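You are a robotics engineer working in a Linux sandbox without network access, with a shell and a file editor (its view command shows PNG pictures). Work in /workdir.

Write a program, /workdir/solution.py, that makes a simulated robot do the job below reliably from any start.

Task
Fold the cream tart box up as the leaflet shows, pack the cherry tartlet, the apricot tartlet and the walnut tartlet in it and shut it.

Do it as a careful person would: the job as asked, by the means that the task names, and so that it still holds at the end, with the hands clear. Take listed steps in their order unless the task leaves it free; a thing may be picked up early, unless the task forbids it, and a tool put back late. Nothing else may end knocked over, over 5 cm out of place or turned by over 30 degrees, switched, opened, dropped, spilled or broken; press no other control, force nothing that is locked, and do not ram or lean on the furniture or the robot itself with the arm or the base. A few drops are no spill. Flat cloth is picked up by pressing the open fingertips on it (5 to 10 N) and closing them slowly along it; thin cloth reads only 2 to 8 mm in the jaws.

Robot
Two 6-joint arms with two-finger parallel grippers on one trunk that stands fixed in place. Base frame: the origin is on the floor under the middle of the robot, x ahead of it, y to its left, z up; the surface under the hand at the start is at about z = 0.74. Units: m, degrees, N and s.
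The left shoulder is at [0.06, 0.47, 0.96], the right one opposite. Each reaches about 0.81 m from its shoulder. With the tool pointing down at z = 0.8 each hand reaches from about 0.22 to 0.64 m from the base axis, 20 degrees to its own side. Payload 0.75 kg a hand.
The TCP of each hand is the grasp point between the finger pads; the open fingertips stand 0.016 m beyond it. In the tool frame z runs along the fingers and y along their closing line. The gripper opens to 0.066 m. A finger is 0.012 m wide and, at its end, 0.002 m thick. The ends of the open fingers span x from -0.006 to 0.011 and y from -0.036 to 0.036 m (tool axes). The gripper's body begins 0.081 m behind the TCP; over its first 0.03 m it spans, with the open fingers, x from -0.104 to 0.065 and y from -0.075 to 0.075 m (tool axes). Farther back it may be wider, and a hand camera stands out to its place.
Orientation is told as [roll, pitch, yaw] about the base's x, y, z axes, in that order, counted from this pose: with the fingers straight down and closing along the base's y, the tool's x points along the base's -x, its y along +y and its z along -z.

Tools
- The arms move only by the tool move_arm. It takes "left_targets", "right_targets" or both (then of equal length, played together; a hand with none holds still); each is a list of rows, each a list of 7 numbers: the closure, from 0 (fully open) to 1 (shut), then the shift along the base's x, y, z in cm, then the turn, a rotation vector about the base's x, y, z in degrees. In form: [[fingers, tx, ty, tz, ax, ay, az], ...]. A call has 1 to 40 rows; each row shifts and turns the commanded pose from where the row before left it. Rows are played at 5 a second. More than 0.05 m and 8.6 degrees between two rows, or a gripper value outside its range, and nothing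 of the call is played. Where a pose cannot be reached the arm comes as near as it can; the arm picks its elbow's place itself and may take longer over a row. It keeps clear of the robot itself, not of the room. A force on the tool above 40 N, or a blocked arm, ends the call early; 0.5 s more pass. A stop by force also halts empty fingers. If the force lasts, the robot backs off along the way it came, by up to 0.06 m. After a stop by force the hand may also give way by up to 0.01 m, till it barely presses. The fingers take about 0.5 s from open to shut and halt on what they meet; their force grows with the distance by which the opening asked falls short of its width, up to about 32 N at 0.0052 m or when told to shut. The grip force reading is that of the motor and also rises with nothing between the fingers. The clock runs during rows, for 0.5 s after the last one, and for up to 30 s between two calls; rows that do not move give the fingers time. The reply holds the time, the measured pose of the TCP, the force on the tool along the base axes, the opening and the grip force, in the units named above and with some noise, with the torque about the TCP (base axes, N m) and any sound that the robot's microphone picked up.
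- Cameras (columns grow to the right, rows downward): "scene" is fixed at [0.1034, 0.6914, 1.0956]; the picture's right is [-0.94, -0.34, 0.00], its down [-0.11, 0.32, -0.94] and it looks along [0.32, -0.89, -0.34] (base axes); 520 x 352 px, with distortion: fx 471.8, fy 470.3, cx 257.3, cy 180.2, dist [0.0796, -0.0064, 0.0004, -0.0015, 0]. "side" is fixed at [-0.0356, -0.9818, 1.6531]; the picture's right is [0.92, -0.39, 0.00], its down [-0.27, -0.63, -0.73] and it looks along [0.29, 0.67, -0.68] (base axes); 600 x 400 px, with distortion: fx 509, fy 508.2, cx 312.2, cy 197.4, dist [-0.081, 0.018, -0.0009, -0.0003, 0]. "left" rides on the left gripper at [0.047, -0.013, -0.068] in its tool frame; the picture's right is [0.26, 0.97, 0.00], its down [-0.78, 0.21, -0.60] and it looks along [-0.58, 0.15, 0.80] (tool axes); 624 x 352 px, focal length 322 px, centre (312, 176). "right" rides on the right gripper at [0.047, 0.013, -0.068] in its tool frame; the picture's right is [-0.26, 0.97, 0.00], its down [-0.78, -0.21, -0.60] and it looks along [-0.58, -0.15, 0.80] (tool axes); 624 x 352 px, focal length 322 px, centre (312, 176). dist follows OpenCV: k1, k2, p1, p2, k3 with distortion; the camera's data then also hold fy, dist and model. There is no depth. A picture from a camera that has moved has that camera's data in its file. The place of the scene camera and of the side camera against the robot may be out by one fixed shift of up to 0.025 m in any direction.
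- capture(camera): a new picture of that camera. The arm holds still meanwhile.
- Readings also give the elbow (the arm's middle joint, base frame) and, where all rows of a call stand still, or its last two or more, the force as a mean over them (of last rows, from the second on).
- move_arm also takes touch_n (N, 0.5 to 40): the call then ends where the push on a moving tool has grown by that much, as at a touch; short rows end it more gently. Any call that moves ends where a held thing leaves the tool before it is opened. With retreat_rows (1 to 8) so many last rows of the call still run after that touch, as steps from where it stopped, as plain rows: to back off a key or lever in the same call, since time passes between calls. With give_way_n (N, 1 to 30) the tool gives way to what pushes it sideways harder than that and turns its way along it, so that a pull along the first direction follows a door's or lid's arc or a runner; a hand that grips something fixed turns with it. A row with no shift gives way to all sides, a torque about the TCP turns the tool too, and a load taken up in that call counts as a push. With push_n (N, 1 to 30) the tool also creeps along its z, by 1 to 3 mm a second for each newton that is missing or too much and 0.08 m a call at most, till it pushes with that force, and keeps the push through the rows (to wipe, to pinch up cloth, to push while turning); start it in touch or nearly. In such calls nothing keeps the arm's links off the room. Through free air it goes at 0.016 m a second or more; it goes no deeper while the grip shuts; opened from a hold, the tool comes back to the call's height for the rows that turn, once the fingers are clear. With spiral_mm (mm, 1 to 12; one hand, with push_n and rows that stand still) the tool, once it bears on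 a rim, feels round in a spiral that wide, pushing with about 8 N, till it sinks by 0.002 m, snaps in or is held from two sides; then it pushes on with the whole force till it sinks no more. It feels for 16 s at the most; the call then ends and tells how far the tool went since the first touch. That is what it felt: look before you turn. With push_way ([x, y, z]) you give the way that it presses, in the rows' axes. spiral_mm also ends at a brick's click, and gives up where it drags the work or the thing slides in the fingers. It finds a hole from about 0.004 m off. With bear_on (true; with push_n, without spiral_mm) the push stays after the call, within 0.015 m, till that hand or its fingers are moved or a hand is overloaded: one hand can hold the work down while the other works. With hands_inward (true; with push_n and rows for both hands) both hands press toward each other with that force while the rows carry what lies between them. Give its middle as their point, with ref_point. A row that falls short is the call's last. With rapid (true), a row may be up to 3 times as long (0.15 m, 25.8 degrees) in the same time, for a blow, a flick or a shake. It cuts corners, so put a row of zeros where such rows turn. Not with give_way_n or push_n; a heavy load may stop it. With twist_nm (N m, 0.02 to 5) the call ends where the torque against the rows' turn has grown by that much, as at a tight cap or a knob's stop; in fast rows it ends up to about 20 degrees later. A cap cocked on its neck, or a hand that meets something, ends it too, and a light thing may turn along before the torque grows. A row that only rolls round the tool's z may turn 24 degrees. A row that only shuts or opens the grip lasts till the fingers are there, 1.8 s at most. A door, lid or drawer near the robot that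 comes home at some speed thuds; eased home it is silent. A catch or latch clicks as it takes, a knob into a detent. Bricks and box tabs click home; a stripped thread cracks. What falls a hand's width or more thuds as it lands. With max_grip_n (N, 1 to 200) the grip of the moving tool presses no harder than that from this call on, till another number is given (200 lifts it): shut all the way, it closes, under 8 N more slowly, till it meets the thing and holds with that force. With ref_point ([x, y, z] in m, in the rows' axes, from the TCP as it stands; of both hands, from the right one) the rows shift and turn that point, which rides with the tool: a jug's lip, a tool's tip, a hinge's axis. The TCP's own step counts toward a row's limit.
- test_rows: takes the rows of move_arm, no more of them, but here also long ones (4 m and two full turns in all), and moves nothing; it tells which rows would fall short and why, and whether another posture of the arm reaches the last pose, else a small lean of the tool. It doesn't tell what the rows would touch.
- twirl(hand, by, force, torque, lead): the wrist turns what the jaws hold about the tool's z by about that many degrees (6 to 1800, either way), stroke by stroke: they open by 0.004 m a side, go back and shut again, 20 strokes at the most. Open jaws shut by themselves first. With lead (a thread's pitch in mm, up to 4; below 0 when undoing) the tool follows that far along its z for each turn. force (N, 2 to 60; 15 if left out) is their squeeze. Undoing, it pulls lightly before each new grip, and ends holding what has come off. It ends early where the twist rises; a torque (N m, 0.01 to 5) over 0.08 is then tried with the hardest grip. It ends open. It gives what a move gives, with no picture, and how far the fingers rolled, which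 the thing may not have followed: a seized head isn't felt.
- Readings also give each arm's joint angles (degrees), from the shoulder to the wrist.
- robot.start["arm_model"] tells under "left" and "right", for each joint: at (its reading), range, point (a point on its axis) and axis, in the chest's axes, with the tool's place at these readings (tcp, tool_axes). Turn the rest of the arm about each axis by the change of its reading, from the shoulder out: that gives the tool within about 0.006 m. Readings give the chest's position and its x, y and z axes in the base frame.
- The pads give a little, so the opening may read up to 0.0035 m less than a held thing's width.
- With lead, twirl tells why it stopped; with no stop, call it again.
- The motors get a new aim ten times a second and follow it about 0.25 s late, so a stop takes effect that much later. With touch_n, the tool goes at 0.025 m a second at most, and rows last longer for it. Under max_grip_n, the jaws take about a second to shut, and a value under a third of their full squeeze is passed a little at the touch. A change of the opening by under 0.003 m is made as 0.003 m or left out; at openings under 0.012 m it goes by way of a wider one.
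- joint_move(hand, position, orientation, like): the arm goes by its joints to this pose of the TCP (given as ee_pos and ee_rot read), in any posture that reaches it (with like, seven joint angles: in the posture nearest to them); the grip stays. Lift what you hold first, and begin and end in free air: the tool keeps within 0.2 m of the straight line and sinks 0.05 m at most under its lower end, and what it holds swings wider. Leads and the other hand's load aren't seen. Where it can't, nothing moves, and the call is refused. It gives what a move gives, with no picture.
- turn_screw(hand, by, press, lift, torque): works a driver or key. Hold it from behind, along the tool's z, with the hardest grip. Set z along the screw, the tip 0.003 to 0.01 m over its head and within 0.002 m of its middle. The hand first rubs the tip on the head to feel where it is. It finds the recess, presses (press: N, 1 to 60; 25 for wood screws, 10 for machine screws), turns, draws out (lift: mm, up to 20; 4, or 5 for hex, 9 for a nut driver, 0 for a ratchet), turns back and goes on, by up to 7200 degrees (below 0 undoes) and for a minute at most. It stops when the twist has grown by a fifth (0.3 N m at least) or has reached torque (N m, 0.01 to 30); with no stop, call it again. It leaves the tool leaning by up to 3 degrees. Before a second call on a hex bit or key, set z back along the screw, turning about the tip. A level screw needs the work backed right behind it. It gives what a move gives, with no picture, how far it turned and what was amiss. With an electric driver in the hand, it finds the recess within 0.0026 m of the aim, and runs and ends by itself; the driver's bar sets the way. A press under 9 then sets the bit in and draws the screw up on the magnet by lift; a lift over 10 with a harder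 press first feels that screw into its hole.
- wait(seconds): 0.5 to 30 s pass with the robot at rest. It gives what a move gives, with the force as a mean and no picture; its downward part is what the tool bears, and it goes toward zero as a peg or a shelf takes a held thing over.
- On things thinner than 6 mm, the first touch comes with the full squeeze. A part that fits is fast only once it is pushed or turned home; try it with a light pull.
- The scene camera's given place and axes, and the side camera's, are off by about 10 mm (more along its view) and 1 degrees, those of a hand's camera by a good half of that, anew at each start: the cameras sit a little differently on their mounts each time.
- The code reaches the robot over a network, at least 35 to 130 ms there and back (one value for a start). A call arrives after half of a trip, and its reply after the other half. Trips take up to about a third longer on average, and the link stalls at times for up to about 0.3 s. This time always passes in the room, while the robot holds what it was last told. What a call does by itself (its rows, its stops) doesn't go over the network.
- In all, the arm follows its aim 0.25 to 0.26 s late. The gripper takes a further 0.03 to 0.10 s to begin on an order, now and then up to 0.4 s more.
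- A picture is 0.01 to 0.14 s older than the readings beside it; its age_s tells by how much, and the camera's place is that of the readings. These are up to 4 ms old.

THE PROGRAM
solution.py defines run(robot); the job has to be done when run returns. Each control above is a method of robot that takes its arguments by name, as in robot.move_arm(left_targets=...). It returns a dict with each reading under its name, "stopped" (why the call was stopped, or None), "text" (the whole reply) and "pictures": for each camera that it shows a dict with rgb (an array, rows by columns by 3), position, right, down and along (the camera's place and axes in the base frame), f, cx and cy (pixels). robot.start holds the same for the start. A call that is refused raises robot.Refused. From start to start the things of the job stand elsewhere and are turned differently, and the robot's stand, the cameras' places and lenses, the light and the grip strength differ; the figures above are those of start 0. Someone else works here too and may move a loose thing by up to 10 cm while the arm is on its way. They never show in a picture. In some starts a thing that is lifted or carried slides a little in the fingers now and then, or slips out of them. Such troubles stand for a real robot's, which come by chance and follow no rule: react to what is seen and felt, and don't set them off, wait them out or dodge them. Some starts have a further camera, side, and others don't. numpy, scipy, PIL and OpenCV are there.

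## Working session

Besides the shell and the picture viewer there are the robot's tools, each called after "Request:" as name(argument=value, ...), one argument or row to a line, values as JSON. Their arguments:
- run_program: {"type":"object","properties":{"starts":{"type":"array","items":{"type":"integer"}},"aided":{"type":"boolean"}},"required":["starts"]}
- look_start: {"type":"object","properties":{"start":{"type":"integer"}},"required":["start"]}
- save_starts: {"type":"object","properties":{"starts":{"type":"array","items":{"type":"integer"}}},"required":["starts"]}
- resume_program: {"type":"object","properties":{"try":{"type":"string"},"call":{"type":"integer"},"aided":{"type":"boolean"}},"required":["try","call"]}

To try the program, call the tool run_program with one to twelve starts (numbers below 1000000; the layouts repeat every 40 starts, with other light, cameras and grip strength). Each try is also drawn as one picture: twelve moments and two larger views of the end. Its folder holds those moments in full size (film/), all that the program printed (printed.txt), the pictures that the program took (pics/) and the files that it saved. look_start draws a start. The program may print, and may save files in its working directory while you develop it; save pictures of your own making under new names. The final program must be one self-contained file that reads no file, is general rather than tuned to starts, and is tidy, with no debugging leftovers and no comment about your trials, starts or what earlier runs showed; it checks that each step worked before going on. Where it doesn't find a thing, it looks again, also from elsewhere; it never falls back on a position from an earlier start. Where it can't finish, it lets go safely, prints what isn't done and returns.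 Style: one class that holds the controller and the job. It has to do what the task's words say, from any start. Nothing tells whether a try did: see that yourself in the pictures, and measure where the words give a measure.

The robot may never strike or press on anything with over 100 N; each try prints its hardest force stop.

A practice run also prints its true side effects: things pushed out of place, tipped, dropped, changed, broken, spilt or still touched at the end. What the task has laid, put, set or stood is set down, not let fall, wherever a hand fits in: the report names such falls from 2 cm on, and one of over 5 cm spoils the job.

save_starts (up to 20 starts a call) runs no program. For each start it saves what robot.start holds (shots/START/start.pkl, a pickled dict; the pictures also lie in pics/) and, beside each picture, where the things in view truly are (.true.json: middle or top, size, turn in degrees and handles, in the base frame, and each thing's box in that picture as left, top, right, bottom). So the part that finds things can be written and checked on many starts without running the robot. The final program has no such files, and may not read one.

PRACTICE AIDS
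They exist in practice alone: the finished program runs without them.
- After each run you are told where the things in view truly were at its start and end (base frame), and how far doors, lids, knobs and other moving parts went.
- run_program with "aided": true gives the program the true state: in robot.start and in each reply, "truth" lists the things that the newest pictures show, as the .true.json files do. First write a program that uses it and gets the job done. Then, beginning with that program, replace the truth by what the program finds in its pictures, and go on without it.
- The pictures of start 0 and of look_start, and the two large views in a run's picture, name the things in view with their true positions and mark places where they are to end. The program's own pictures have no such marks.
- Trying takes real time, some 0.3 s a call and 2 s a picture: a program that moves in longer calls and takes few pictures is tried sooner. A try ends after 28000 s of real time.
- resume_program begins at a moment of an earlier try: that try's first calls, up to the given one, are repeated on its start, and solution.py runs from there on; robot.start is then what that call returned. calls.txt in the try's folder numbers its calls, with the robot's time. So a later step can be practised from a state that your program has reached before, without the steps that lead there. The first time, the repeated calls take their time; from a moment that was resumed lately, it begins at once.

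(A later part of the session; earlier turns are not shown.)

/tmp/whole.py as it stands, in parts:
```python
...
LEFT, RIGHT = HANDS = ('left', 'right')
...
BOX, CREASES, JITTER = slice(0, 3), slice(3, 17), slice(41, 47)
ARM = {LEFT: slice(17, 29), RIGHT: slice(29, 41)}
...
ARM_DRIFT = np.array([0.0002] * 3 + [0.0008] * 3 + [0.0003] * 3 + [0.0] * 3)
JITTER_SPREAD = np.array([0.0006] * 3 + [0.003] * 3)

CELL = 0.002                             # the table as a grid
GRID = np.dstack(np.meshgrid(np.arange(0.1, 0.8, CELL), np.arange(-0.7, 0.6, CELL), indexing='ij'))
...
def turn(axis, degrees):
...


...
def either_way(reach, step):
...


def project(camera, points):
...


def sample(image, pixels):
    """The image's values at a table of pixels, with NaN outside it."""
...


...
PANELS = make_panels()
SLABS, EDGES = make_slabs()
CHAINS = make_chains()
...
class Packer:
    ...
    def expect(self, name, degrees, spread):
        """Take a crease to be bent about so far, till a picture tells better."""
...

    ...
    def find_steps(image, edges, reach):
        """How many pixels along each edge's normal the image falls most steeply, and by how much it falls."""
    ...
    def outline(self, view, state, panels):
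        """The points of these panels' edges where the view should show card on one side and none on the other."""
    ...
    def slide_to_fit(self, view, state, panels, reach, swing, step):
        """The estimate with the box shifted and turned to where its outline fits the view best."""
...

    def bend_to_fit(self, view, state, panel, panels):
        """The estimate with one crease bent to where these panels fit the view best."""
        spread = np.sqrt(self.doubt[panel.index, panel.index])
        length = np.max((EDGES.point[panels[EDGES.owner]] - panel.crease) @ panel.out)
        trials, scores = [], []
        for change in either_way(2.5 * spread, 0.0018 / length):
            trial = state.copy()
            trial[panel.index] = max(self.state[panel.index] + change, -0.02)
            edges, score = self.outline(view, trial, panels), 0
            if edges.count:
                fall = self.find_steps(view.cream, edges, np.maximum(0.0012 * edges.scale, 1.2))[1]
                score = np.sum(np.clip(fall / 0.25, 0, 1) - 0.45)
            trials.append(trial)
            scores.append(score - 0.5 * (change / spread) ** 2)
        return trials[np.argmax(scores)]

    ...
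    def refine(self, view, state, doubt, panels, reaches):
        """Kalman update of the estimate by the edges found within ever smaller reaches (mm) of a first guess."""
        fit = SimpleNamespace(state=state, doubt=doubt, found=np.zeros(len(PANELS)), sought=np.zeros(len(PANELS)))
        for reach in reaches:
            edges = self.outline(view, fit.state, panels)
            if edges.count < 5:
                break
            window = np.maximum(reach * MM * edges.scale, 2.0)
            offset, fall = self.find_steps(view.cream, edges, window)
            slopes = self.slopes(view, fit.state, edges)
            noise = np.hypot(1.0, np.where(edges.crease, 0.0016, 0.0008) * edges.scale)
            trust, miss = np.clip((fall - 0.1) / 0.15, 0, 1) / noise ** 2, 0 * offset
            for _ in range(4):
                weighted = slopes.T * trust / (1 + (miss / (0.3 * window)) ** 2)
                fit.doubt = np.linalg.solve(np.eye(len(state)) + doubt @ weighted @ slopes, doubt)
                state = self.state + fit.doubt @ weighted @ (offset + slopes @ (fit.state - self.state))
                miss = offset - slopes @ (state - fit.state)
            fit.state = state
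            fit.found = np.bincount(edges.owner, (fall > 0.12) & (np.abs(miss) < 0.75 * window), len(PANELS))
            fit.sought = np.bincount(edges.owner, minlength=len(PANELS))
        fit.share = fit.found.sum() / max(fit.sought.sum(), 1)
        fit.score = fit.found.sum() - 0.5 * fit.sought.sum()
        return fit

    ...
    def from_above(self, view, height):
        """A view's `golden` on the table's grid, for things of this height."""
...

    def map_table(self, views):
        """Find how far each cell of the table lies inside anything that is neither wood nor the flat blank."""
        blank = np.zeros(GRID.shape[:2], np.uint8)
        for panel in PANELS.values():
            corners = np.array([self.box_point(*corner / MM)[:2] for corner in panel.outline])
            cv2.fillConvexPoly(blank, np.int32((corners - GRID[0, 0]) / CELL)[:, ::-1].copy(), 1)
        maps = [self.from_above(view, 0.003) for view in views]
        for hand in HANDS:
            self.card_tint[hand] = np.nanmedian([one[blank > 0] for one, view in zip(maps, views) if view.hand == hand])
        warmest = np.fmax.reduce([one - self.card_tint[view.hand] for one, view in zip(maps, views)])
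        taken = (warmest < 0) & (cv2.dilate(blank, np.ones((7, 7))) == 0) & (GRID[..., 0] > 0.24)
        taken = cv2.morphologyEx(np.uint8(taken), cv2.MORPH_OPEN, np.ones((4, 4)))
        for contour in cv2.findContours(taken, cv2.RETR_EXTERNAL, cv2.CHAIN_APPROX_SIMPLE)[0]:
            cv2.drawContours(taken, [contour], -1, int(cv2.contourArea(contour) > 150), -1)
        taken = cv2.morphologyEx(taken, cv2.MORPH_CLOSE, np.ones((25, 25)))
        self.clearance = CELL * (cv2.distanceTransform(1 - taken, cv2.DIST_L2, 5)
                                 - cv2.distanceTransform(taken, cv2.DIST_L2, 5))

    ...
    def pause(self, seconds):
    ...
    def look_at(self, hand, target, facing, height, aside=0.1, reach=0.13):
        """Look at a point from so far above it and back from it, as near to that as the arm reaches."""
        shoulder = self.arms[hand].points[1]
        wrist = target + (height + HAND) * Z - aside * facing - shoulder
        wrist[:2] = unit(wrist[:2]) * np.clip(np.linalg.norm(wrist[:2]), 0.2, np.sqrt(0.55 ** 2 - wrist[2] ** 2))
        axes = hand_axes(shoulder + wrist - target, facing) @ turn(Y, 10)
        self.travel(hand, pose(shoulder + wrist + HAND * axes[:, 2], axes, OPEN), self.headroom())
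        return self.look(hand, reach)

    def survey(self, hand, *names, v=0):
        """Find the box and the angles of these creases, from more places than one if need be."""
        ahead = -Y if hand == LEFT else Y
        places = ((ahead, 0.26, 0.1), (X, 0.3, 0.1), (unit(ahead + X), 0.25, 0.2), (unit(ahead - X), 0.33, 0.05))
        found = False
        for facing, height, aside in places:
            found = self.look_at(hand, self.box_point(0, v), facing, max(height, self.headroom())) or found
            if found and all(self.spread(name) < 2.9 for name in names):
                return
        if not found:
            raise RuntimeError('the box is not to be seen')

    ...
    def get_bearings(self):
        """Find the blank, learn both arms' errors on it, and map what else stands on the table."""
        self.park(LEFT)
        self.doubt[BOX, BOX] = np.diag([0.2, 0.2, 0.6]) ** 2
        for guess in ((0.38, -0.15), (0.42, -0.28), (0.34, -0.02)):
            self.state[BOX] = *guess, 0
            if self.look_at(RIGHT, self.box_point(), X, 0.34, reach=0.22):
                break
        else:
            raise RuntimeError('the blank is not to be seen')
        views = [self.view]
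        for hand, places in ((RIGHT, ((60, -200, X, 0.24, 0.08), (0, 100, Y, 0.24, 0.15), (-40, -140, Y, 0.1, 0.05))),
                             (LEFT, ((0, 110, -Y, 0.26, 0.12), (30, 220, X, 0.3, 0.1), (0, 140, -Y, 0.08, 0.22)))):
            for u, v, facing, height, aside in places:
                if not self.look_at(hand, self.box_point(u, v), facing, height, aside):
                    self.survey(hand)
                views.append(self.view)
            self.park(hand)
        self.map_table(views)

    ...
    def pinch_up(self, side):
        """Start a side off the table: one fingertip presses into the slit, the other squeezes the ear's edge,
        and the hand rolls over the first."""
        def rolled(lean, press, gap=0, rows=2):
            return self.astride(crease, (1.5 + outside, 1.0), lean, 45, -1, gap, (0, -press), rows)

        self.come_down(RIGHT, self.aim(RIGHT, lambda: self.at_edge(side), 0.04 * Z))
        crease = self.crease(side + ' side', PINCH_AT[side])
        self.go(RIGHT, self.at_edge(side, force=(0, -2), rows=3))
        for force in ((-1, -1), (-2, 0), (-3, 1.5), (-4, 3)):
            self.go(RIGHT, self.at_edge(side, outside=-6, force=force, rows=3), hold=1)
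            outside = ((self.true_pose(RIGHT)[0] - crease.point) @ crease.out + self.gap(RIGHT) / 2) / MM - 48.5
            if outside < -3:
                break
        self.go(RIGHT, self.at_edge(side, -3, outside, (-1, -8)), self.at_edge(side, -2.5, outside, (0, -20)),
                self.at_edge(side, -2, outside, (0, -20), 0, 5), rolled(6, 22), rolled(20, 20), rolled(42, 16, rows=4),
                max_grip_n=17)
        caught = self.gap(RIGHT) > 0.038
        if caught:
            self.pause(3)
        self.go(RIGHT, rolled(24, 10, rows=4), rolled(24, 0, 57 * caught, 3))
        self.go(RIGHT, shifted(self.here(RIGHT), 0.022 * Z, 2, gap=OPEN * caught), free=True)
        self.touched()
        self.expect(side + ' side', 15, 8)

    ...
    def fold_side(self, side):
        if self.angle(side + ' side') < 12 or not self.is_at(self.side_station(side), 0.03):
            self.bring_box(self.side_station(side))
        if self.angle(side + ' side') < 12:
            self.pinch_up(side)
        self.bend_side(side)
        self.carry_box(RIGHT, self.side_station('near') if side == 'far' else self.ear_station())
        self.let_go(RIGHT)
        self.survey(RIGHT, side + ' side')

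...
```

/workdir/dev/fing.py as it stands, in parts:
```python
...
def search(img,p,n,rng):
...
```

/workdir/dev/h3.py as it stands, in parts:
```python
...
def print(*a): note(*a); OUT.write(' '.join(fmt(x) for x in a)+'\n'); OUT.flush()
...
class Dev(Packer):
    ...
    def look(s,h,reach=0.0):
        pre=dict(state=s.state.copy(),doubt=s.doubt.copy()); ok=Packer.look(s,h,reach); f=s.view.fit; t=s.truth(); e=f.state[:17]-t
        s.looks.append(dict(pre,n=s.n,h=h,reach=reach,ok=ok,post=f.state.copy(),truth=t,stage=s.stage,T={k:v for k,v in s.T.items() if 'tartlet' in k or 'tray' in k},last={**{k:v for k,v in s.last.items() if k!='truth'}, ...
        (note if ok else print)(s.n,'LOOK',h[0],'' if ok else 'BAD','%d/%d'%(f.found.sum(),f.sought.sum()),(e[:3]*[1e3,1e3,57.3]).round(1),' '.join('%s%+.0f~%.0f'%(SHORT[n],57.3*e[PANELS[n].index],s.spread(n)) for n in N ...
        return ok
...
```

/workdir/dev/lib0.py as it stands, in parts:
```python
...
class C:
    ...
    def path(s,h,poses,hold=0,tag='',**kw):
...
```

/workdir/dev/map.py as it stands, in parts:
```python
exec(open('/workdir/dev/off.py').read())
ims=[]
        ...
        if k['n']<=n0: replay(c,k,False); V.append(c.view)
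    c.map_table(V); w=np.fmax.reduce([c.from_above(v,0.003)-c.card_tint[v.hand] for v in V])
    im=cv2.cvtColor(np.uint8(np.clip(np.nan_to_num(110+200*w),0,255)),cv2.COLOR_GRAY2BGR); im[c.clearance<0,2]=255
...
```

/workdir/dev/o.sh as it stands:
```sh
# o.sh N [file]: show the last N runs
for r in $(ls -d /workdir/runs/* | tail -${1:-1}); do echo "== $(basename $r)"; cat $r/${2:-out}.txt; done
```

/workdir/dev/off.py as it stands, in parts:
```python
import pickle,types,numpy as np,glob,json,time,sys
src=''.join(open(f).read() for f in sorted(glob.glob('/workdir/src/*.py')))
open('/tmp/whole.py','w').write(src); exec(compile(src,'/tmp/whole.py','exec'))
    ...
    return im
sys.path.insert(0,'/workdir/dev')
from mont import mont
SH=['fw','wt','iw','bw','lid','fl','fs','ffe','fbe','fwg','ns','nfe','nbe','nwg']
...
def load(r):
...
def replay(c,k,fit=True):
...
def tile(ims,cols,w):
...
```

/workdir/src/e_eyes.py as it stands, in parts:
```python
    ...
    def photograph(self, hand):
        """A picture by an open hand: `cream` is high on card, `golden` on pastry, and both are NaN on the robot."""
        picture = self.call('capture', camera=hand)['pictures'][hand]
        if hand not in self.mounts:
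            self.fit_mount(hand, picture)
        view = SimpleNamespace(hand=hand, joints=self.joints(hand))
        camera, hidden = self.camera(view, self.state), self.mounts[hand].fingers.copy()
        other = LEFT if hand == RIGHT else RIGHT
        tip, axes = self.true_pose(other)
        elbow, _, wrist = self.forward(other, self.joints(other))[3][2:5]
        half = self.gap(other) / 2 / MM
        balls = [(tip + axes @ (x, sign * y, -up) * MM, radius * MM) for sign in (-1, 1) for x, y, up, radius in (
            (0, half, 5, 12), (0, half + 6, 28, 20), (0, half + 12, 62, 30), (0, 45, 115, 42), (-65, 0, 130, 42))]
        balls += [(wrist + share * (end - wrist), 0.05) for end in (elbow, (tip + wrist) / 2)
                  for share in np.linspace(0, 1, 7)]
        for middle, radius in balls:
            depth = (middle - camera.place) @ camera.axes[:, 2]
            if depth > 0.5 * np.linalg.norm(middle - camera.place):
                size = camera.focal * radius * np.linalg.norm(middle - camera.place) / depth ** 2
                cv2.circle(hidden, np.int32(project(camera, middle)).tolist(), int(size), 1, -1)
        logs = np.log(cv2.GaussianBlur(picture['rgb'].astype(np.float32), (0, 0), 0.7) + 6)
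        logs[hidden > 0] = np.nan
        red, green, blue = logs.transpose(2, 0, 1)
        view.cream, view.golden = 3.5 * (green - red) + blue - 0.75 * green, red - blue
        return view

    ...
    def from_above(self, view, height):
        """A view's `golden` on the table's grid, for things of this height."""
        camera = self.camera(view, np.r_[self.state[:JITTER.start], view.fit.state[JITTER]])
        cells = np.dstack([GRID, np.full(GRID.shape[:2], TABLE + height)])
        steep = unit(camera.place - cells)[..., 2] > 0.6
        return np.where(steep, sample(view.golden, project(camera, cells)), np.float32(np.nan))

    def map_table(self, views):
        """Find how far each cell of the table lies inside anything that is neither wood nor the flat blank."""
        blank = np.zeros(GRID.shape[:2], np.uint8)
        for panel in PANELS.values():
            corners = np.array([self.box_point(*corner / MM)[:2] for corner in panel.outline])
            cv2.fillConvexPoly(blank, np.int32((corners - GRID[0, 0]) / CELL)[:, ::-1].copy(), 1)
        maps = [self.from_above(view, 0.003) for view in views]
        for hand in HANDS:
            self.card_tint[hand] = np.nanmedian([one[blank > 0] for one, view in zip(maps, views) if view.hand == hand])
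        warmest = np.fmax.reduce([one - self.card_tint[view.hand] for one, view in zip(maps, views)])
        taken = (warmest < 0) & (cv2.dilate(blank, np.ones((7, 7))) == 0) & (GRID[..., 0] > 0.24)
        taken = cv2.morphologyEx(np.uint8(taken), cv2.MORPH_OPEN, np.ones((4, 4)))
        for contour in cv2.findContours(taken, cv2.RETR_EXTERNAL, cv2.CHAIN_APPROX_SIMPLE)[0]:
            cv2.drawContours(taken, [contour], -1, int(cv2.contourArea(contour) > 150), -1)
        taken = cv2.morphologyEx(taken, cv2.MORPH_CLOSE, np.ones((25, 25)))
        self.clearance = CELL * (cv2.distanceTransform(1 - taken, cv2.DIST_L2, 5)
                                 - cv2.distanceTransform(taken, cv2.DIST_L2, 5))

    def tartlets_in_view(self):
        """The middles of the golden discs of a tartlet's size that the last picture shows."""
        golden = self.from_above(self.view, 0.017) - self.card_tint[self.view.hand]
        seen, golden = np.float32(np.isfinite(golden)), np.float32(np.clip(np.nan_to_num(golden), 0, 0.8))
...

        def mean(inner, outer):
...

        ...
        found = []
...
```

View /workdir/v/b.png

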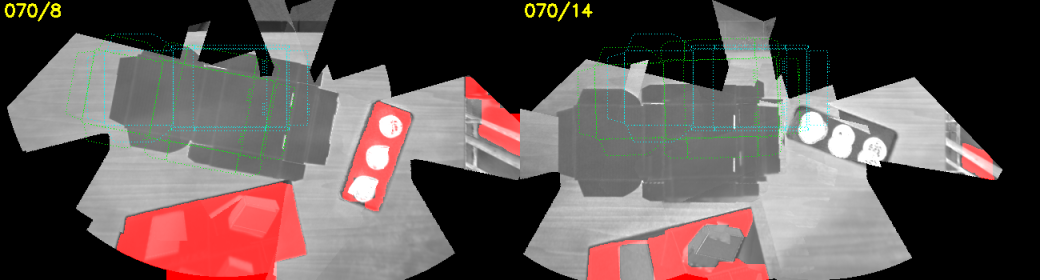

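View /workdir/v/a.png

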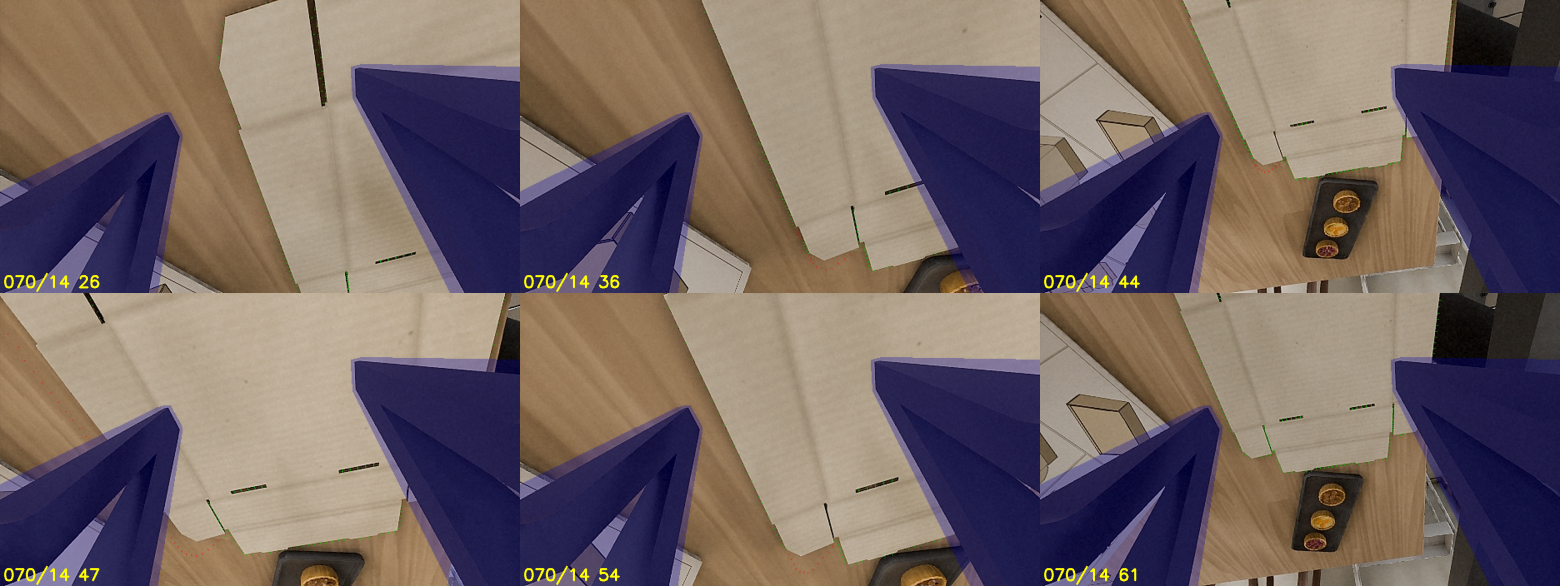

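```bash
cd /workdir && cat > dev/ed.py <<'E'
import re,glob
def find(a):
    fs=[f for f in glob.glob('/workdir/src/*.py') if a in open(f).read()]
    assert len(fs)==1,(fs,a); return fs[0]
def sub(a,b,n=1):
    f=find(a); s=open(f).read(); assert n==0 or s.count(a)==n,(s.count(a),a); open(f,'w').write(s.replace(a,b))
def method(name,text):
    f=find('\n    def %s('%name); s=open(f).read(); a=s.index('\n    def %s('%name)+1
    m=re.search(r'\n\n(    def |    @|    # ---|\S)',s[a:]); b=a+m.start()+1 if m else len(s)
    text=text.strip('\n')
    open(f,'w').write(s[:a]+text+'\n'+s[b:] if text else s[:a-1]+s[b:])
E
cat > dev/show.py <<'E'
import sys; sys.path.insert(0,'/workdir/dev')
from ed import *
for name in sys.argv[1:]:
    s=open(find('\n    def %s('%name)).read(); a=s.index('\n    def %s('%name)+1
    m=re.search(r'\n\n(    def |    @|    # ---|\S)',s[a:]); print(s[a:a+m.start()] if m else s[a:])
E
PYTHONPATH=dev python3 - <<'E'
from ed import *
method('bend_to_fit','''
    def bend_to_fit(self, view, state, doubt, panel, panels):
        """The best fit of these panels to the view, of those with one crease bent to each angle that looks likely."""
        spread, moved = np.sqrt(doubt[panel.index, panel.index]), panels & CHAINS[:, panel.number]
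        length = np.max((EDGES.point[moved[EDGES.owner]] - panel.crease) @ panel.out)
        angles = np.unique(np.maximum(self.state[panel.index] + either_way(2.5 * spread, 0.0018 / length), 0))
        trials = np.tile(state, (len(angles), 1))
        trials[:, panel.index] = angles
        scores = -0.5 * ((angles - self.state[panel.index]) / spread) ** 2
        for number, trial in enumerate(trials):
            edges = self.outline(view, trial, moved)
            if edges.count:
                fall = self.find_steps(view.cream, edges, np.maximum(0.0015 * edges.scale, 1.2))[1]
                scores[number] += np.sum(np.clip(fall / 0.25, 0, 1) - 0.45)
        fits = []
        while len(fits) < 4 and np.isfinite(scores.max()):
            best = scores.argmax()
            scores[max(best - 2, 0):best + 3] = -np.inf
            fits.append(self.refine(view, trials[best], doubt, panels, (3.5, 2.5, 1.5)))
        return max(fits, key=lambda fit: fit.score)
''')
method('match','''
    def match(self, view, reach=0.0):
        """Fit the estimate to a view. With `reach`, the box may lie that far from where it is thought to."""
        state, doubt = self.state, self.doubt.copy()
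        spread = np.sqrt(np.diag(doubt))
        unsure = np.r_[False, spread[CREASES] > np.radians(SURE)]
        sure = ~CHAINS[:, unsure].any(1)
        if reach:
            doubt[BOX, BOX] += np.diag([reach, reach, 0.5]) ** 2
            for share in (1, 0.25):
                state = self.slide_to_fit(view, state, sure, share * reach, share * 40, 0.011)
        if spread[ARM[view.hand]][3:6].max() > 0.02:
            reaches = (24, 18, 12, 8, 5, 3, 2)
        else:
            state, reaches = self.slide_to_fit(view, state, sure, 0.021, 7, 0.003), (4, 3, 2)
        fit = self.refine(view, state, doubt, sure, reaches)
        for panel in PANELS.values():
            if unsure[panel.number]:
                unsure[panel.number] = False
                fit = self.bend_to_fit(view, fit.state, doubt, panel, ~CHAINS[:, unsure].any(1))
        fit = self.refine(view, fit.state, doubt, ~unsure, (3, 2, 1.5))
        for panel in list(PANELS.values())[1:]:
            moved = CHAINS[:, panel.number]
            if fit.share > 0.5 and fit.found[moved].sum() < 0.85 * fit.sought[moved].sum() - 4:
                wider = doubt.copy()
                wider[panel.index, panel.index] += np.radians(12) ** 2
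                other = self.bend_to_fit(view, fit.state, wider, panel, ~unsure)
                if min(other.score - fit.score, other.found.sum() - fit.found.sum()) > 4:
                    fit, doubt = other, wider
        return fit
''')
sub("""        fit.score = fit.found.sum() - 0.5 * fit.sought.sum()
""","""        change = fit.state - self.state
        fit.score = fit.found.sum() - 0.6 * fit.sought.sum() - 0.25 * change @ np.linalg.solve(doubt, change)
""")
sub("self.spread(name) < 2.9","self.spread(name) < SURE")
sub("JITTER_SPREAD = np.array([0.0006] * 3 + [0.003] * 3)\n","JITTER_SPREAD = np.array([0.0006] * 3 + [0.003] * 3)\nSURE = 2.9                               # a crease known less well than by so many degrees is searched for\n")
sub("""        warmest = np.fmax.reduce([one - self.card_tint[view.hand] for one, view in zip(maps, views)])
        taken = (warmest < 0) & (cv2.dilate(blank, np.ones((7, 7))) == 0) & (GRID[..., 0] > 0.24)
""","""        warmth = np.array([one - self.card_tint[view.hand] for one, view in zip(maps, views)])
        wood = (warmth > 0.03) & (warmth < 0.75)
        taken = (2 * wood.sum(0) < np.isfinite(warmth).sum(0)) & (cv2.dilate(blank, np.ones((7, 7))) == 0)
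        taken &= GRID[..., 0] > 0.24
""")
sub("@ turn(Y, 10)","@ turn(Y, 15)")
sub("((ahead, 0.26, 0.1), (X, 0.3, 0.1),","((ahead, 0.28, 0.12), (X, 0.3, 0.1),")
sub("(LEFT, ((0, 110, -Y, 0.26, 0.12), (30, 220, X, 0.3, 0.1),","(LEFT, ((0, 90, -Y, 0.28, 0.12), (20, 260, -Y, 0.33, 0.14),")
sub("(0, 100, Y, 0.24, 0.15)","(0, 60, Y, 0.26, 0.15)")
sub("self.survey(RIGHT, side + ' side')","self.survey(RIGHT, side + ' side', v=-30)")
sub("self.expect(side + ' side', 15, 8)","self.expect(side + ' side', 19 if caught else 4, 5)")
sub("rolled(42, 16, rows=4)","rolled(37, 17, rows=4)")
sub("            self.pause(3)\n","            self.pause(6)\n")
E
cat > dev/re.py <<'E'
E
rm dev/re.py; cat > dev/refit.py <<'E'
# refit.py RUN/START[:a-b] ... : refit each look from its logged prior, print those that are off
exec(open('/workdir/dev/off.py').read())
for a in sys.argv[1:]:
    r,_,ns=a.partition(':'); c,K=load(r); t0=time.time()
    for k in K:
        if ns and not any(int(x.split('-')[0])<=k['n']<=int(x.split('-')[-1]) for x in ns.split(',')): continue
        ok=replay(c,k); f=c.view.fit; e=(f.state[:17]-k['truth'])*np.r_[1e3,1e3,[57.3]*15]; sd=57.3*np.sqrt(np.diag(f.doubt))
        if ns or not ok or f.share<0.85 or np.abs(e[3:]).max()>4: print(r,k['n'],k['h'][0],ok,'%d/%d'%(f.found.sum(),f.sought.sum()),e[:3].round(),' '.join('%s%+.0f~%.0f'%(n,v,s) for n,v,s in zip(SH,e[3:],sd[3:]) if abs(v)>2.5))
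    print(r,'%.0f s'%(time.time()-t0))
E
python3 dev/refit.py 070/14:30-70; python3 dev/map.py 070/14; python3 dev/b3.py 'TRIES=3; c.job()'
```

```text
070/14 36 r True 84/87 [-3.  3. -0.] 
070/14 44 r True 133/133 [-1. -4. -0.] fs-3~2
070/14 47 r True 117/117 [-2. -2.  0.] 
070/14 52 r True 132/143 [-5. -3. -0.] fs+32~2
070/14 54 r True 96/96 [-3. -2. -0.] 
070/14 61 r True 146/146 [-2. -4.  0.] 
070/14 3 s
070/14 [ 346 -207    2] [ 405 -230  -10] [ 360 -300    0] [ 290 -135    0] [290 -50   4]
```

```bash
cd /workdir && python3 dev/map.py 070/14 070/8
```

```text
070/14 [ 346 -207    2] [ 405 -230  -10] [ 360 -300    0] [ 290 -135    0] [290 -50   4]
070/8 [ 373 -171  -11] [ 405 -230  -10] [ 360 -230    0] [ 320 -125    0] [320 -50   0]
```

View /workdir/v/a.png

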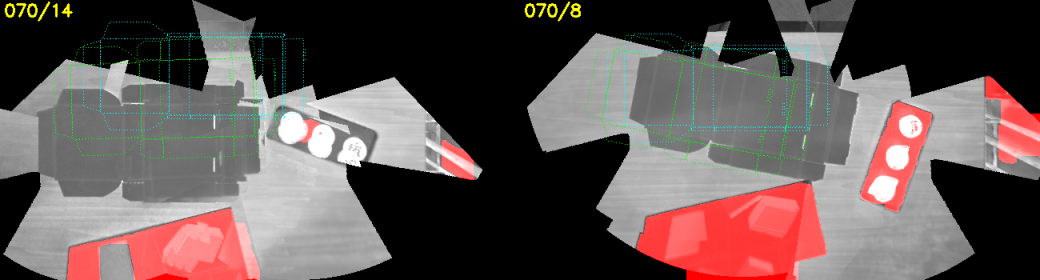

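```bash
cd /workdir && PYTHONPATH=dev python3 - <<'E'
from ed import *
sub('''"""A picture by an open hand: `cream` is high on card, `golden` on pastry, and both are NaN on the robot."""''','''"""A picture by an open hand: `cream` is high on card, `tint` holds warmth and brightness; NaN on the robot."""''')
sub("view.cream, view.golden = 3.5 * (green - red) + blue - 0.75 * green, red - blue","view.cream, view.tint = 3.5 * (green - red) + blue - 0.75 * green, (red - blue, green.copy())")
sub("A view's `golden` on","A view's `tint` on")
sub("np.where(steep, sample(view.golden, project(camera, cells)), np.float32(np.nan))","np.where(steep, [sample(image, project(camera, cells)) for image in view.tint], np.nan)")
sub("""            self.card_tint[hand] = np.nanmedian([one[blank > 0] for one, view in zip(maps, views) if view.hand == hand])
        warmth = np.array([one - self.card_tint[view.hand] for one, view in zip(maps, views)])
        wood = (warmth > 0.03) & (warmth < 0.75)
""","""            card = np.hstack([one[:, blank > 0] for one, view in zip(maps, views) if view.hand == hand])
            self.card_tint[hand] = np.nanmedian(card, 1)[:, None, None]
        warmth, light = np.stack([one - self.card_tint[view.hand] for one, view in zip(maps, views)], 1)
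        wood = (warmth > 0.05) & (warmth < 0.75) & (light > -0.85)
""")
sub("golden = self.from_above(self.view, 0.017) - self.card_tint[self.view.hand]","golden = (self.from_above(self.view, 0.017) - self.card_tint[self.view.hand])[0]")
E
sed -i 's/w=np.fmax.reduce(\[c.from_above(v,0.003)-c.card_tint\[v.hand\] for v in V\])/w=np.fmin.reduce([(c.from_above(v,0.003)-c.card_tint[v.hand])[0] for v in V])/' dev/map.py; python3 dev/map.py 070/14 070/8;  python3 dev/b3.py 'TRIES=3; c.job()'
```

```text
070/14 [ 316 -237    2] [ 405 -240  -10] [ 370 -340   12] [ 260 -175    0] [260 -50   8]
070/8 [ 373 -171  -11] [ 405 -230  -10] [ 360 -230    0] [ 320 -125    0] [320 -50   0]
```

Request:
run_program(
  starts=[8,14,3,26],
  aided=true,
)

```text
start 8: the program ran to its end; ended at 1000 s after 439 calls; force stops 0; side effects: none; picture: runs/071_start8/film.png
truly, at the start (base frame, m): cream tart box middle [0.391, -0.061, 0.741], turned 169.0 degrees; cherry tartlet middle [0.416, 0.274, 0.754], turned -110.0 degrees; cream tart box inside top [0.391, -0.063, 0.743], turned 169.0 degrees; apricot tartlet middle [0.492, 0.242, 0.754], turned -70.0 degrees; walnut tartlet middle [0.567, 0.21, 0.754], turned -30.0 degrees; cream tart box right side middle [0.271, -0.039, 0.741], turned to 0.0 degrees (shut 90.0, open 0.0); cream tart box back wall middle [0.37, -0.176, 0.741], turned to -0.0 degrees (shut 90.0, open 0.0); black baking tray middle [0.492, 0.242, 0.746], turned -110.0 degrees; cream tart box right back ear middle [0.25, -0.153, 0.741], turned to 0.0 degrees (shut 90.0, open 0.0); cream tart box inner wall middle [0.423, 0.109, 0.741], turned to 0.0 degrees (shut 90.0, open 0.0); cream tart box front wall middle [0.413, 0.054, 0.741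], turned to -0.0 degrees (shut 90.0, open 0.0); cream tart box right front ear middle [0.292, 0.077, 0.741], turned to -0.0 degrees (shut 90.0, open 0.0); cream tart box left side middle [0.512, -0.083, 0.741], turned to 0.0 degrees (shut 90.0, open 0.0); cream tart box wall top middle [0.418, 0.082, 0.741], turned to -0.0 degrees (shut 90.0, open 0.0); cream tart box left back ear middle [0.491, -0.198, 0.741], turned to 0.0 degrees (shut 90.0, open 0.0); cream tart box lid middle [0.35, -0.285, 0.741], turned to 0.0 degrees (shut 90.0, open 0.0)
truly, at the end (base frame, m): cream tart box middle [0.326, -0.042, 0.741], turned -179.0 degrees; cherry tartlet middle [0.288, -0.077, 0.752], turned -171.0 degrees; cream tart box inside top [0.326, -0.044, 0.743], turned -179.0 degrees; apricot tartlet middle [0.365, -0.07, 0.771], turned -131.0 degrees; walnut tartlet middle [0.366, -0.073, 0.752], turned -93.0 degrees; cream tart box lid flap middle [0.329, -0.316, 0.885], turned to 61.1 degrees (shut 90.0, open 0.0); cream tart box right lid wing middle [0.234, -0.241, 0.831], turned to 86.2 degrees (shut 90.0, open 0.0); cream tart box lid middle [0.328, -0.249, 0.814], turned to 11.4 degrees (shut 90.0, open 0.0); cream tart box left lid wing middle [0.422, -0.239, 0.831], turned to 86.5 degrees (shut 90.0, open 0.0); cream tart box back wall middle [0.327, -0.157, 0.752], turned to 24.8 degrees (shut 90.0, open 0.0); cream tart box right back ear middle [0.257, -0.133, 0.767], turned to 86.5 degrees (shut 90.0, open 0.0); cream tart box left back ear middle [0.397, -0.131, 0.767], turned to 86.8 degrees (shut 90.0, open 0.0); black baking tray middle [0.492, 0.242, 0.746], turned -110.0 degrees; cream tart box wall top middle [0.325, 0.046, 0.792], turned to 81.7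 degrees (shut 90.0, open 0.0); cream tart box front wall middle [0.325, 0.05, 0.767], turned to 89.5 degrees (shut 90.0, open 0.0); cream tart box inner wall middle [0.325, 0.043, 0.768], turned to 97.4 degrees (shut 90.0, open 0.0)
truly, parts that move: cream tart box right side turns from 90 (shut) to 0 (open) degrees: 0 at the start, 0 to 135.5 on the way, 88.8 at the end; cream tart box back wall turns from 90 (shut) to 0 (open) degrees: -0 at the start, -1.9 to 90.5 on the way, 24.8 at the end; cream tart box right back ear turns from 90 (shut) to 0 (open) degrees: 0 at the start, -1.6 to 146.2 on the way, 86.5 at the end; cream tart box inner wall turns from 90 (shut) to 0 (open) degrees: 0 at the start, 0 to 108.8 on the way, 97.4 at the end; cream tart box front wall turns from 90 (shut) to 0 (open) degrees: -0 at the start, -0.6 to 90.9 on the way, 89.5 at the end; cream tart box right front ear turns from 90 (shut) to 0 (open) degrees: -0 at the start, -1.5 to 146.4 on the way, 89.6 at the end; cream tart box left side turns from 90 (shut) to 0 (open) degrees: 0 at the start, 0 to 135.1 on the way, 88.8 at the end; cream tart box wall top turns from 90 (shut) to 0 (open) degrees: -0 at the start, -0.2 to 97.1 on the way, 81.7 at the end

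start 14: the program ran to its end; ended at 504 s after 186 calls; force stops 0; side effects: tart box right side is still touched; picture: runs/071_start14/film.png
truly, at the start (base frame, m): cream tart box middle [0.452, -0.236, 0.741], turned -179.0 degrees; cherry tartlet middle [0.476, 0.182, 0.754], turned 159.0 degrees; cream tart box inside top [0.452, -0.237, 0.743], turned -179.0 degrees; apricot tartlet middle [0.443, 0.107, 0.754], turned -161.0 degrees; walnut tartlet middle [0.41, 0.032, 0.754], turned -121.0 degrees; black baking tray middle [0.443, 0.107, 0.746], turned 159.0 degrees; cream tart box right side middle [0.329, -0.239, 0.741], turned to 0.0 degrees (shut 90.0, open 0.0); cream tart box right front ear middle [0.326, -0.121, 0.741], turned to -0.0 degrees (shut 90.0, open 0.0); cream tart box front wall middle [0.449, -0.119, 0.741], turned to -0.0 degrees (shut 90.0, open 0.0); cream tart box wall top middle [0.448, -0.091, 0.741], turned to -0.0 degrees (shut 90.0, open 0.0); cream tart box inner wall middle [0.447, -0.063, 0.741], turned to 0.0 degrees (shut 90.0, open 0.0); cream tart box right back ear middle [0.332, -0.355, 0.741], turned to 0.0 degrees (shut 90.0, open 0.0); cream tart box back wall middle [0.455, -0.352, 0.741], turned to -0.0 degrees (shut 90.0, open 0.0); cream tart box left side middle [0.574, -0.233, 0.741], turned to 0.0 degrees (shut 90.0, open 0.0); cream tart box left front ear middle [0.571, -0.115, 0.741], turned to -0.0 degrees (shut 90.0, open 0.0); cream tart box left back ear middle [0.577, -0.349, 0.741], turned to 0.0 degrees (shut 90.0, open 0.0)
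truly, at the end (base frame, m): cream tart box middle [0.29, -0.177, 0.742], turned -168.0 degrees; cherry tartlet middle [0.481, 0.19, 0.754], turned 157.0 degrees; cream tart box inside top [0.29, -0.179, 0.743], turned -168.0 degrees; apricot tartlet middle [0.445, 0.116, 0.754], turned -163.0 degrees; walnut tartlet middle [0.409, 0.042, 0.754], turned -123.0 degrees; cream tart box right back ear middle [0.24, -0.279, 0.767], turned to 87.0 degrees (shut 90.0, open 0.0); cream tart box left back ear middle [0.381, -0.25, 0.771], turned to 86.3 degrees (shut 90.0, open 0.0); cream tart box back wall middle [0.314, -0.291, 0.741], turned to 0.0 degrees (shut 90.0, open 0.0); cream tart box right side middle [0.194, -0.197, 0.767], turned to 89.1 degrees (shut 90.0, open 0.0); cream tart box left side middle [0.39, -0.156, 0.766], turned to 79.7 degrees (shut 90.0, open 0.0); cream tart box lid middle [0.337, -0.4, 0.741], turned to 0.0 degrees (shut 90.0, open 0.0); cream tart box right lid wing middle [0.227, -0.427, 0.742], turned to 0.1 degrees (shut 90.0, open 0.0); cream tart box left lid wing middle [0.448, -0.38, 0.742], turned to 0.5 degrees (shut 90.0, open 0.0); cream tart box right front ear middle [0.204, -0.103, 0.767], turned to 86.8 degrees (shut 90.0, open 0.0); cream tart box left front ear middle [0.343, -0.074, 0.771], turned to 86.4 degrees (shut 90.0, open 0.0); cream tart box lid flap middle [0.359, -0.505, 0.742], turned to 0.1 degrees (shut 90.0, open 0.0)
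truly, parts that move: cream tart box right side turns from 90 (shut) to 0 (open) degrees: 0 at the start, 0 to 134.9 on the way, 89.1 at the end; cream tart box right front ear turns from 90 (shut) to 0 (open) degrees: -0 at the start, -0.9 to 146.6 on the way, 86.8 at the end; cream tart box front wall turns from 90 (shut) to 0 (open) degrees: -0 at the start, -0.8 to 11.3 on the way, -0 at the end; cream tart box wall top turns from 90 (shut) to 0 (open) degrees: -0 at the start, -0.1 to 12.2 on the way, 0.1 at the end; cream tart box inner wall turns from 90 (shut) to 0 (open) degrees: 0 at the start, 0 to 11.6 on the way, 0.1 at the end; cream tart box right back ear turns from 90 (shut) to 0 (open) degrees: 0 at the start, -1 to 147.4 on the way, 87 at the end; cream tart box back wall turns from 90 (shut) to 0 (open) degrees: -0 at the start, -1.5 to 4.3 on the way, 0 at the end; cream tart box left side turns from 90 (shut) to 0 (open) degrees: 0 at the start, 0 to 136.3 on the way, 79.7 at the end

start 3: the program ran to its end; ended at 184 s after 80 calls; force stops 0; side effects: none; picture: runs/071_start3/film.png
truly, at the start (base frame, m): cream tart box middle [0.431, -0.095, 0.741], turned -165.0 degrees; cherry tartlet middle [0.485, 0.196, 0.754], turned -78.0 degrees; cream tart box inside top [0.432, -0.097, 0.743], turned -165.0 degrees; apricot tartlet middle [0.566, 0.209, 0.754], turned -38.0 degrees; walnut tartlet middle [0.647, 0.221, 0.754], turned 2.0 degrees; cream tart box right side middle [0.313, -0.128, 0.741], turned to 0.0 degrees (shut 90.0, open 0.0); cream tart box back wall middle [0.462, -0.208, 0.741], turned to -0.0 degrees (shut 90.0, open 0.0); cream tart box right back ear middle [0.344, -0.24, 0.741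], turned to 0.0 degrees (shut 90.0, open 0.0); cream tart box front wall middle [0.401, 0.017, 0.741], turned to -0.0 degrees (shut 90.0, open 0.0); cream tart box right front ear middle [0.282, -0.014, 0.741], turned to -0.0 degrees (shut 90.0, open 0.0); cream tart box left side middle [0.55, -0.063, 0.741], turned to 0.0 degrees (shut 90.0, open 0.0); cream tart box wall top middle [0.393, 0.045, 0.741], turned to -0.0 degrees (shut 90.0, open 0.0); cream tart box left back ear middle [0.58, -0.175, 0.741], turned to 0.0 degrees (shut 90.0, open 0.0); cream tart box lid middle [0.491, -0.316, 0.741], turned to 0.0 degrees (shut 90.0, open 0.0); cream tart box right lid wing middle [0.384, -0.348, 0.741], turned to 0.0 degrees (shut 90.0, open 0.0); lid middle [0.285, 0.95, 0.773], turned 92.0 degrees
truly, at the end (base frame, m): cream tart box middle [0.273, -0.222, 0.742], turned -170.0 degrees; cherry tartlet middle [0.485, 0.196, 0.754], turned -78.0 degrees; cream tart box inside top [0.273, -0.223, 0.743], turned -170.0 degrees; apricot tartlet middle [0.566, 0.209, 0.754], turned -38.0 degrees; walnut tartlet middle [0.647, 0.221, 0.754], turned 2.0 degrees; cream tart box back wall middle [0.294, -0.337, 0.742], turned to -0.1 degrees (shut 90.0, open 0.0); cream tart box left back ear middle [0.413, -0.315, 0.75], turned to 1.0 degrees (shut 90.0, open 0.0); cream tart box left side middle [0.393, -0.2, 0.75], turned to 19.0 degrees (shut 90.0, open 0.0); cream tart box right back ear middle [0.173, -0.357, 0.742], turned to 0.8 degrees (shut 90.0, open 0.0); cream tart box lid middle [0.313, -0.446, 0.742], turned to 0.1 degrees (shut 90.0, open 0.0); cream tart box right side middle [0.152, -0.243, 0.742], turned to 0.1 degrees (shut 90.0, open 0.0);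 cream tart box left lid wing middle [0.424, -0.43, 0.742], turned to 0.1 degrees (shut 90.0, open 0.0); cream tart box front wall middle [0.253, -0.107, 0.742], turned to 0.0 degrees (shut 90.0, open 0.0); cream tart box right lid wing middle [0.203, -0.469, 0.742], turned to 0.1 degrees (shut 90.0, open 0.0); cream tart box left front ear middle [0.372, -0.085, 0.75], turned to -0.0 degrees (shut 90.0, open 0.0); cream tart box wall top middle [0.248, -0.079, 0.742], turned to 0.0 degrees (shut 90.0, open 0.0)
truly, parts that move: cream tart box right side turns from 90 (shut) to 0 (open) degrees: 0 at the start, 0 to 0.1 on the way, 0.1 at the end; cream tart box back wall turns from 90 (shut) to 0 (open) degrees: -0 at the start, -2.1 to 0.4 on the way, -0.1 at the end; cream tart box right back ear turns from 90 (shut) to 0 (open) degrees: 0 at the start, 0 to 0.8 on the way, 0.8 at the end; cream tart box front wall turns from 90 (shut) to 0 (open) degrees: -0 at the start, -0 to 0.5 on the way, 0 at the end; cream tart box right front ear turns from 90 (shut) to 0 (open) degrees: -0 at the start, -0 to 0.4 on the way, 0.4 at the end; cream tart box left side turns from 90 (shut) to 0 (open) degrees: 0 at the start, 0 to 43.8 on the way, 19 at the end; cream tart box wall top turns from 90 (shut) to 0 (open) degrees: -0 at the start, -0 to -0 on the way, 0 at the end; cream tart box left back ear turns from 90 (shut) to 0 (open) degrees: 0 at the start, -2.5 to 1.2 on the way, 1 at the end

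start 26: the program ran to its end; ended at 558 s after 237 calls; force stops 0; side effects: none; picture: runs/071_start26/film.png
truly, at the start (base frame, m): cream tart box middle [0.327, -0.161, 0.741], turned 177.0 degrees; cherry tartlet middle [0.364, 0.232, 0.754], turned 133.0 degrees; cream tart box inside top [0.327, -0.163, 0.743], turned 177.0 degrees; apricot tartlet middle [0.301, 0.179, 0.754], turned 173.0 degrees; walnut tartlet middle [0.239, 0.126, 0.754], turned -147.0 degrees; cream tart box left side middle [0.449, -0.168, 0.741], turned to 0.0 degrees (shut 90.0, open 0.0); cream tart box front wall middle [0.333, -0.044, 0.741], turned to -0.0 degrees (shut 90.0, open 0.0); cream tart box left front ear middle [0.456, -0.051, 0.741], turned to -0.0 degrees (shut 90.0, open 0.0); cream tart box back wall middle [0.32, -0.278, 0.741], turned to -0.0 degrees (shut 90.0, open 0.0); cream tart box left back ear middle [0.443, -0.284, 0.741], turned to 0.0 degrees (shut 90.0, open 0.0); cream tart box wall top middle [0.335, -0.016, 0.741], turned to -0.0 degrees (shut 90.0, open 0.0); cream tart box right side middle [0.204, -0.154, 0.741], turned to 0.0 degrees (shut 90.0, open 0.0); cream tart box inner wall middle [0.337, 0.012, 0.741], turned to 0.0 degrees (shut 90.0, open 0.0); black baking tray middle [0.301, 0.179, 0.746], turned 133.0 degrees; tart box leaflet middle [0.646, -0.131, 0.873], turned -83.0 degrees; cream tart box right front ear middle [0.211, -0.037, 0.741], turned to -0.0 degrees (shut 90.0, open 0.0)
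truly, at the end (base frame, m): cream tart box middle [0.323, -0.101, 0.741], turned -179.0 degrees; cherry tartlet middle [0.364, 0.232, 0.754], turned 133.0 degrees; cream tart box inside top [0.323, -0.103, 0.743], turned -179.0 degrees; apricot tartlet middle [0.301, 0.179, 0.754], turned 173.0 degrees; walnut tartlet middle [0.239, 0.126, 0.754], turned -147.0 degrees; cream tart box right back ear middle [0.254, -0.192, 0.767], turned to 85.9 degrees (shut 90.0, open 0.0); cream tart box lid middle [0.326, -0.329, 0.742], turned to -0.0 degrees (shut 90.0, open 0.0); cream tart box left back ear middle [0.394, -0.19, 0.767], turned to 86.3 degrees (shut 90.0, open 0.0); cream tart box back wall middle [0.324, -0.218, 0.742], turned to 0.0 degrees (shut 90.0, open 0.0); cream tart box right lid wing middle [0.214, -0.334, 0.742], turned to 0.1 degrees (shut 90.0, open 0.0); black baking tray middle [0.301, 0.179, 0.746], turned 133.0 degrees; cream tart box lid flap middle [0.328, -0.436, 0.742], turned to 0.0 degrees (shut 90.0, open 0.0); cream tart box left lid wing middle [0.439, -0.331, 0.742], turned to 0.3 degrees (shut 90.0, open 0.0); cream tart box right side middle [0.225, -0.102, 0.767], turned to 88.7 degrees (shut 90.0, open 0.0); cream tart box left side middle [0.421, -0.099, 0.767], turned to 88.7 degrees (shut 90.0, open 0.0); cream tart box wall top middle [0.321, -0.012, 0.792], turned to 79.1 degrees (shut 90.0, open 0.0)
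truly, parts that move: cream tart box left side turns from 90 (shut) to 0 (open) degrees: 0 at the start, 0 to 136.6 on the way, 88.7 at the end; cream tart box front wall turns from 90 (shut) to 0 (open) degrees: -0 at the start, -1.3 to 89.9 on the way, 89.5 at the end; cream tart box left front ear turns from 90 (shut) to 0 (open) degrees: -0 at the start, -3 to 145.5 on the way, 89.6 at the end; cream tart box back wall turns from 90 (shut) to 0 (open) degrees: -0 at the start, -1.7 to 3.2 on the way, 0 at the end; cream tart box left back ear turns from 90 (shut) to 0 (open) degrees: 0 at the start, -3.1 to 146.5 on the way, 86.3 at the end; cream tart box wall top turns from 90 (shut) to 0 (open) degrees: -0 at the start, -0.1 to 96.8 on the way, 79.1 at the end; cream tart box right side turns from 90 (shut) to 0 (open) degrees: 0 at the start, 0 to 135.6 on the way, 88.7 at the end; cream tart box inner wall turns from 90 (shut) to 0 (open) degrees: 0 at the start, 0 to 108.8 on the way, 99.9 at the end
```

```bash
cd /workdir; sh dev/o.sh 4; python3 dev/map.py 071/14 071/3 071/26
```

```text
== 071_start14
S0 @17 t48 [452 -236 1] err[-9 2 0] 
  ! 30 stopped in row 18 (right hand): the held thing left the tool; the commanded pose is now th  
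While trying to raise the far side: the far side still lies flat.
S1 @61 t149 [405 -238 -11] err[-2 -3 0] fs=80
S2 @81 t203 [376 -336 12] err[-3 -3 0] ns=80
S3 @106 t278 [378 -335 13] err[-2 -3 0] ffe=86 fbe=86
S4 @133 t349 [377 -334 13] err[-2 -2 0] nfe=87 nbe=87
179 LOOK l BAD 51/91 [-4.5 -1.5 -0.9] ns-5~0
While trying to raise the front wall: the box is not as it was.
GAVE UP 186 could not raise the front wall [290 -177 12] err[-1 -2 0] ns=89
== 071_start26
9 LOOK r BAD 36/36 [6.1 -4.4 -0.8] 
S0 @19 t39 [327 -161 -3] err[0 4 0] 
S1 @47 t104 [393 -239 -11] err[1 5 1] fs=81
S2 @66 t156 [362 -233 -1] err[2 4 1] ns=80
S3 @91 t232 [362 -233 -1] err[2 3 1] ffe=86 fbe=87
S4 @116 t299 [361 -232 -1] err[2 5 1] nfe=87 nbe=86
S5 @135 t346 [311 -160 0] err[2 1 0] FW=33
S6 @149 t393 [310 -162 0] err[0 3 1] FW=9(+3) WT=56(-28) IW=1(+27)
165 LOOK l BAD 3/57 [1.4 12.3 0.8] FW+2~8 WT-28~3 IW+28~3
  ! 173 stopped in row 4 (left hand): the held thing left the tool; the commanded pose is now the   
216 LOOK l BAD 32/57 [-0.7 1.6 0.5] FW+3~2 WT+11~2 IW-10~2
While trying to lock the inner wall: the box is not as it was.
230 LOOK l BAD 30/52 [-1.1 2.4 0.9] FW+2~1 WT+11~2 IW-10~2
While trying to lock the inner wall: the box is not as it was.
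GAVE UP 237 could not lock the inner wall [323 -101 1] err[-1 3 1] FW=90 WT=79(+11) IW=100(-10) fs=89 ffe=90 ns=89 nfe=90
== 071_start3
S0 @17 t47 [431 -95 15] err[0 -2 0] 
  ! 31 stopped in row 18 (right hand): the held thing left the tool; the commanded pose is now th  ["right hand out of reach, approached as far as the arm can: row 18 (row 18: the arm can't take that pose from this posture; short by 0.004 m and 3.0 degrees)"]
While trying to raise the far side: stopped in row 18 (right hand): the held thing left the tool; the commanded pose is now the measured one.
  ! 55   ["right hand out of reach, approached as far as the arm can: row 17 (row 17: the arm can't take that pose from this posture; short by 0.005 m and 3.0 degrees)"]
While trying to raise the far side: an arm fell short.
  ! 74   ["right hand out of reach, approached as far as the arm can: row 17 (row 17: the arm can't take that pose from this posture; short by 0.004 m and 2.0 degrees)"]
While trying to raise the far side: an arm fell short.
GAVE UP 80 could not raise the far side [273 -222 10] err[1 -4 0] fs=19(-7)
== 071_start8
S0 @17 t34 [391 -61 -11] err[-5 -2 0] 
S1 @43 t98 [410 -229 -10] err[-7 -2 0] fs=80
S2 @63 t151 [369 -225 0] err[-6 -4 0] ns=80
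S3 @88 t225 [373 -224 1] err[-5 -2 0] ffe=86 fbe=87
S4 @112 t291 [373 -222 2] err[-5 -3 0] nfe=87 nbe=86
S5 @131 t338 [316 -124 1] err[-8 -3 -1] FW=34
S6 @143 t375 [314 -126 0] err[-4 -3 0] FW=9(+4) WT=55(-27) IW=1(+27)
  ! 165 stopped in row 4 (left hand): the held thing left the tool; the commanded pose is now the   
  ! 168 stopped in row 3 (left hand): the held thing left the tool; the commanded pose is now the   
  ! 238 stopped in row 4 (left hand): the held thing left the tool; the commanded pose is now the   
  ! 252  click, click 
S7 @259 t562 [326 -90 1] err[-6 -2 0] FW=90 WT=83(+7) IW=96(-6) fs=89 ffe=90 ns=89 nfe=90
S8 @282 t614 [328 -46 1] err[-7 -3 0] WT=82(+8) IW=97(-7) BW=42 LID=30(-19)
S9 @292 t654 [328 -46 0] err[-6 -4 0] WT=82(+8) IW=97(-7) BW=42(+5) LID=12(-6) FL=-6(+6) fw=87
294 LOOK r BAD 106/177 [-6.1 -5.5 0] WT+8~2 IW-7~2 BW+5~1 LID-6~1 FL+6~0
While trying to fold the near wing in: the box is not as it was.
S10 @317 t744 [327 -43 0] err[-4 -4 0] WT=82(+8) IW=97(-7) BW=39(+6) LID=12(-7) FL=-8(+5) nw=86
327 LOOK r BAD 101/223 [-2.7 0.8 0.3] WT+8~2 IW-7~12 BW+17~4 LID-7~3 FL+6~12
S11 @329 t789 [327 -43 0] err[-2 -5 -1] WT=82(+8) IW=97(-7) BW=24(+7) LID=12(-7) FL=61(+3)
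While trying to pack tartlet 1: the left arm cannot reach there.
S12 @375 t883 [326 -42 1] err[-6 1 0] WT=82(+8) IW=97(-7) BW=25(+4) LID=11(-5) FL=61(+3)
S13 @394 t917 [326 -42 1] err[-6 0 0] WT=82(+8) BW=25(+4) LID=11(-5) FL=61(+3)
While trying to pack tartlet 3: no tartlet is to be seen outside the box.
While trying to pack tartlet 3: no tartlet is to be seen outside the box.
While trying to pack tartlet 3: no tartlet is to be seen outside the box.
GAVE UP 439 could not pack tartlet 3 [326 -42 1] err[-5 -2 -1] WT=82(+8) BW=25(+4) LID=11(-4)
071/14 [ 317 -236    1] [ 405 -240  -10] [ 370 -340   12] [ 270 -185    4] [250 -40   0]
071/3 [ 324 -231   15] [ 405 -230  -10] [ 360 -230    0] [ 320 -125    0] [320 -50   0]
071/26 [ 355 -187   -3] [ 395 -230  -10] [ 360 -230    0] [ 320 -155    0] [320 -50   0]
```

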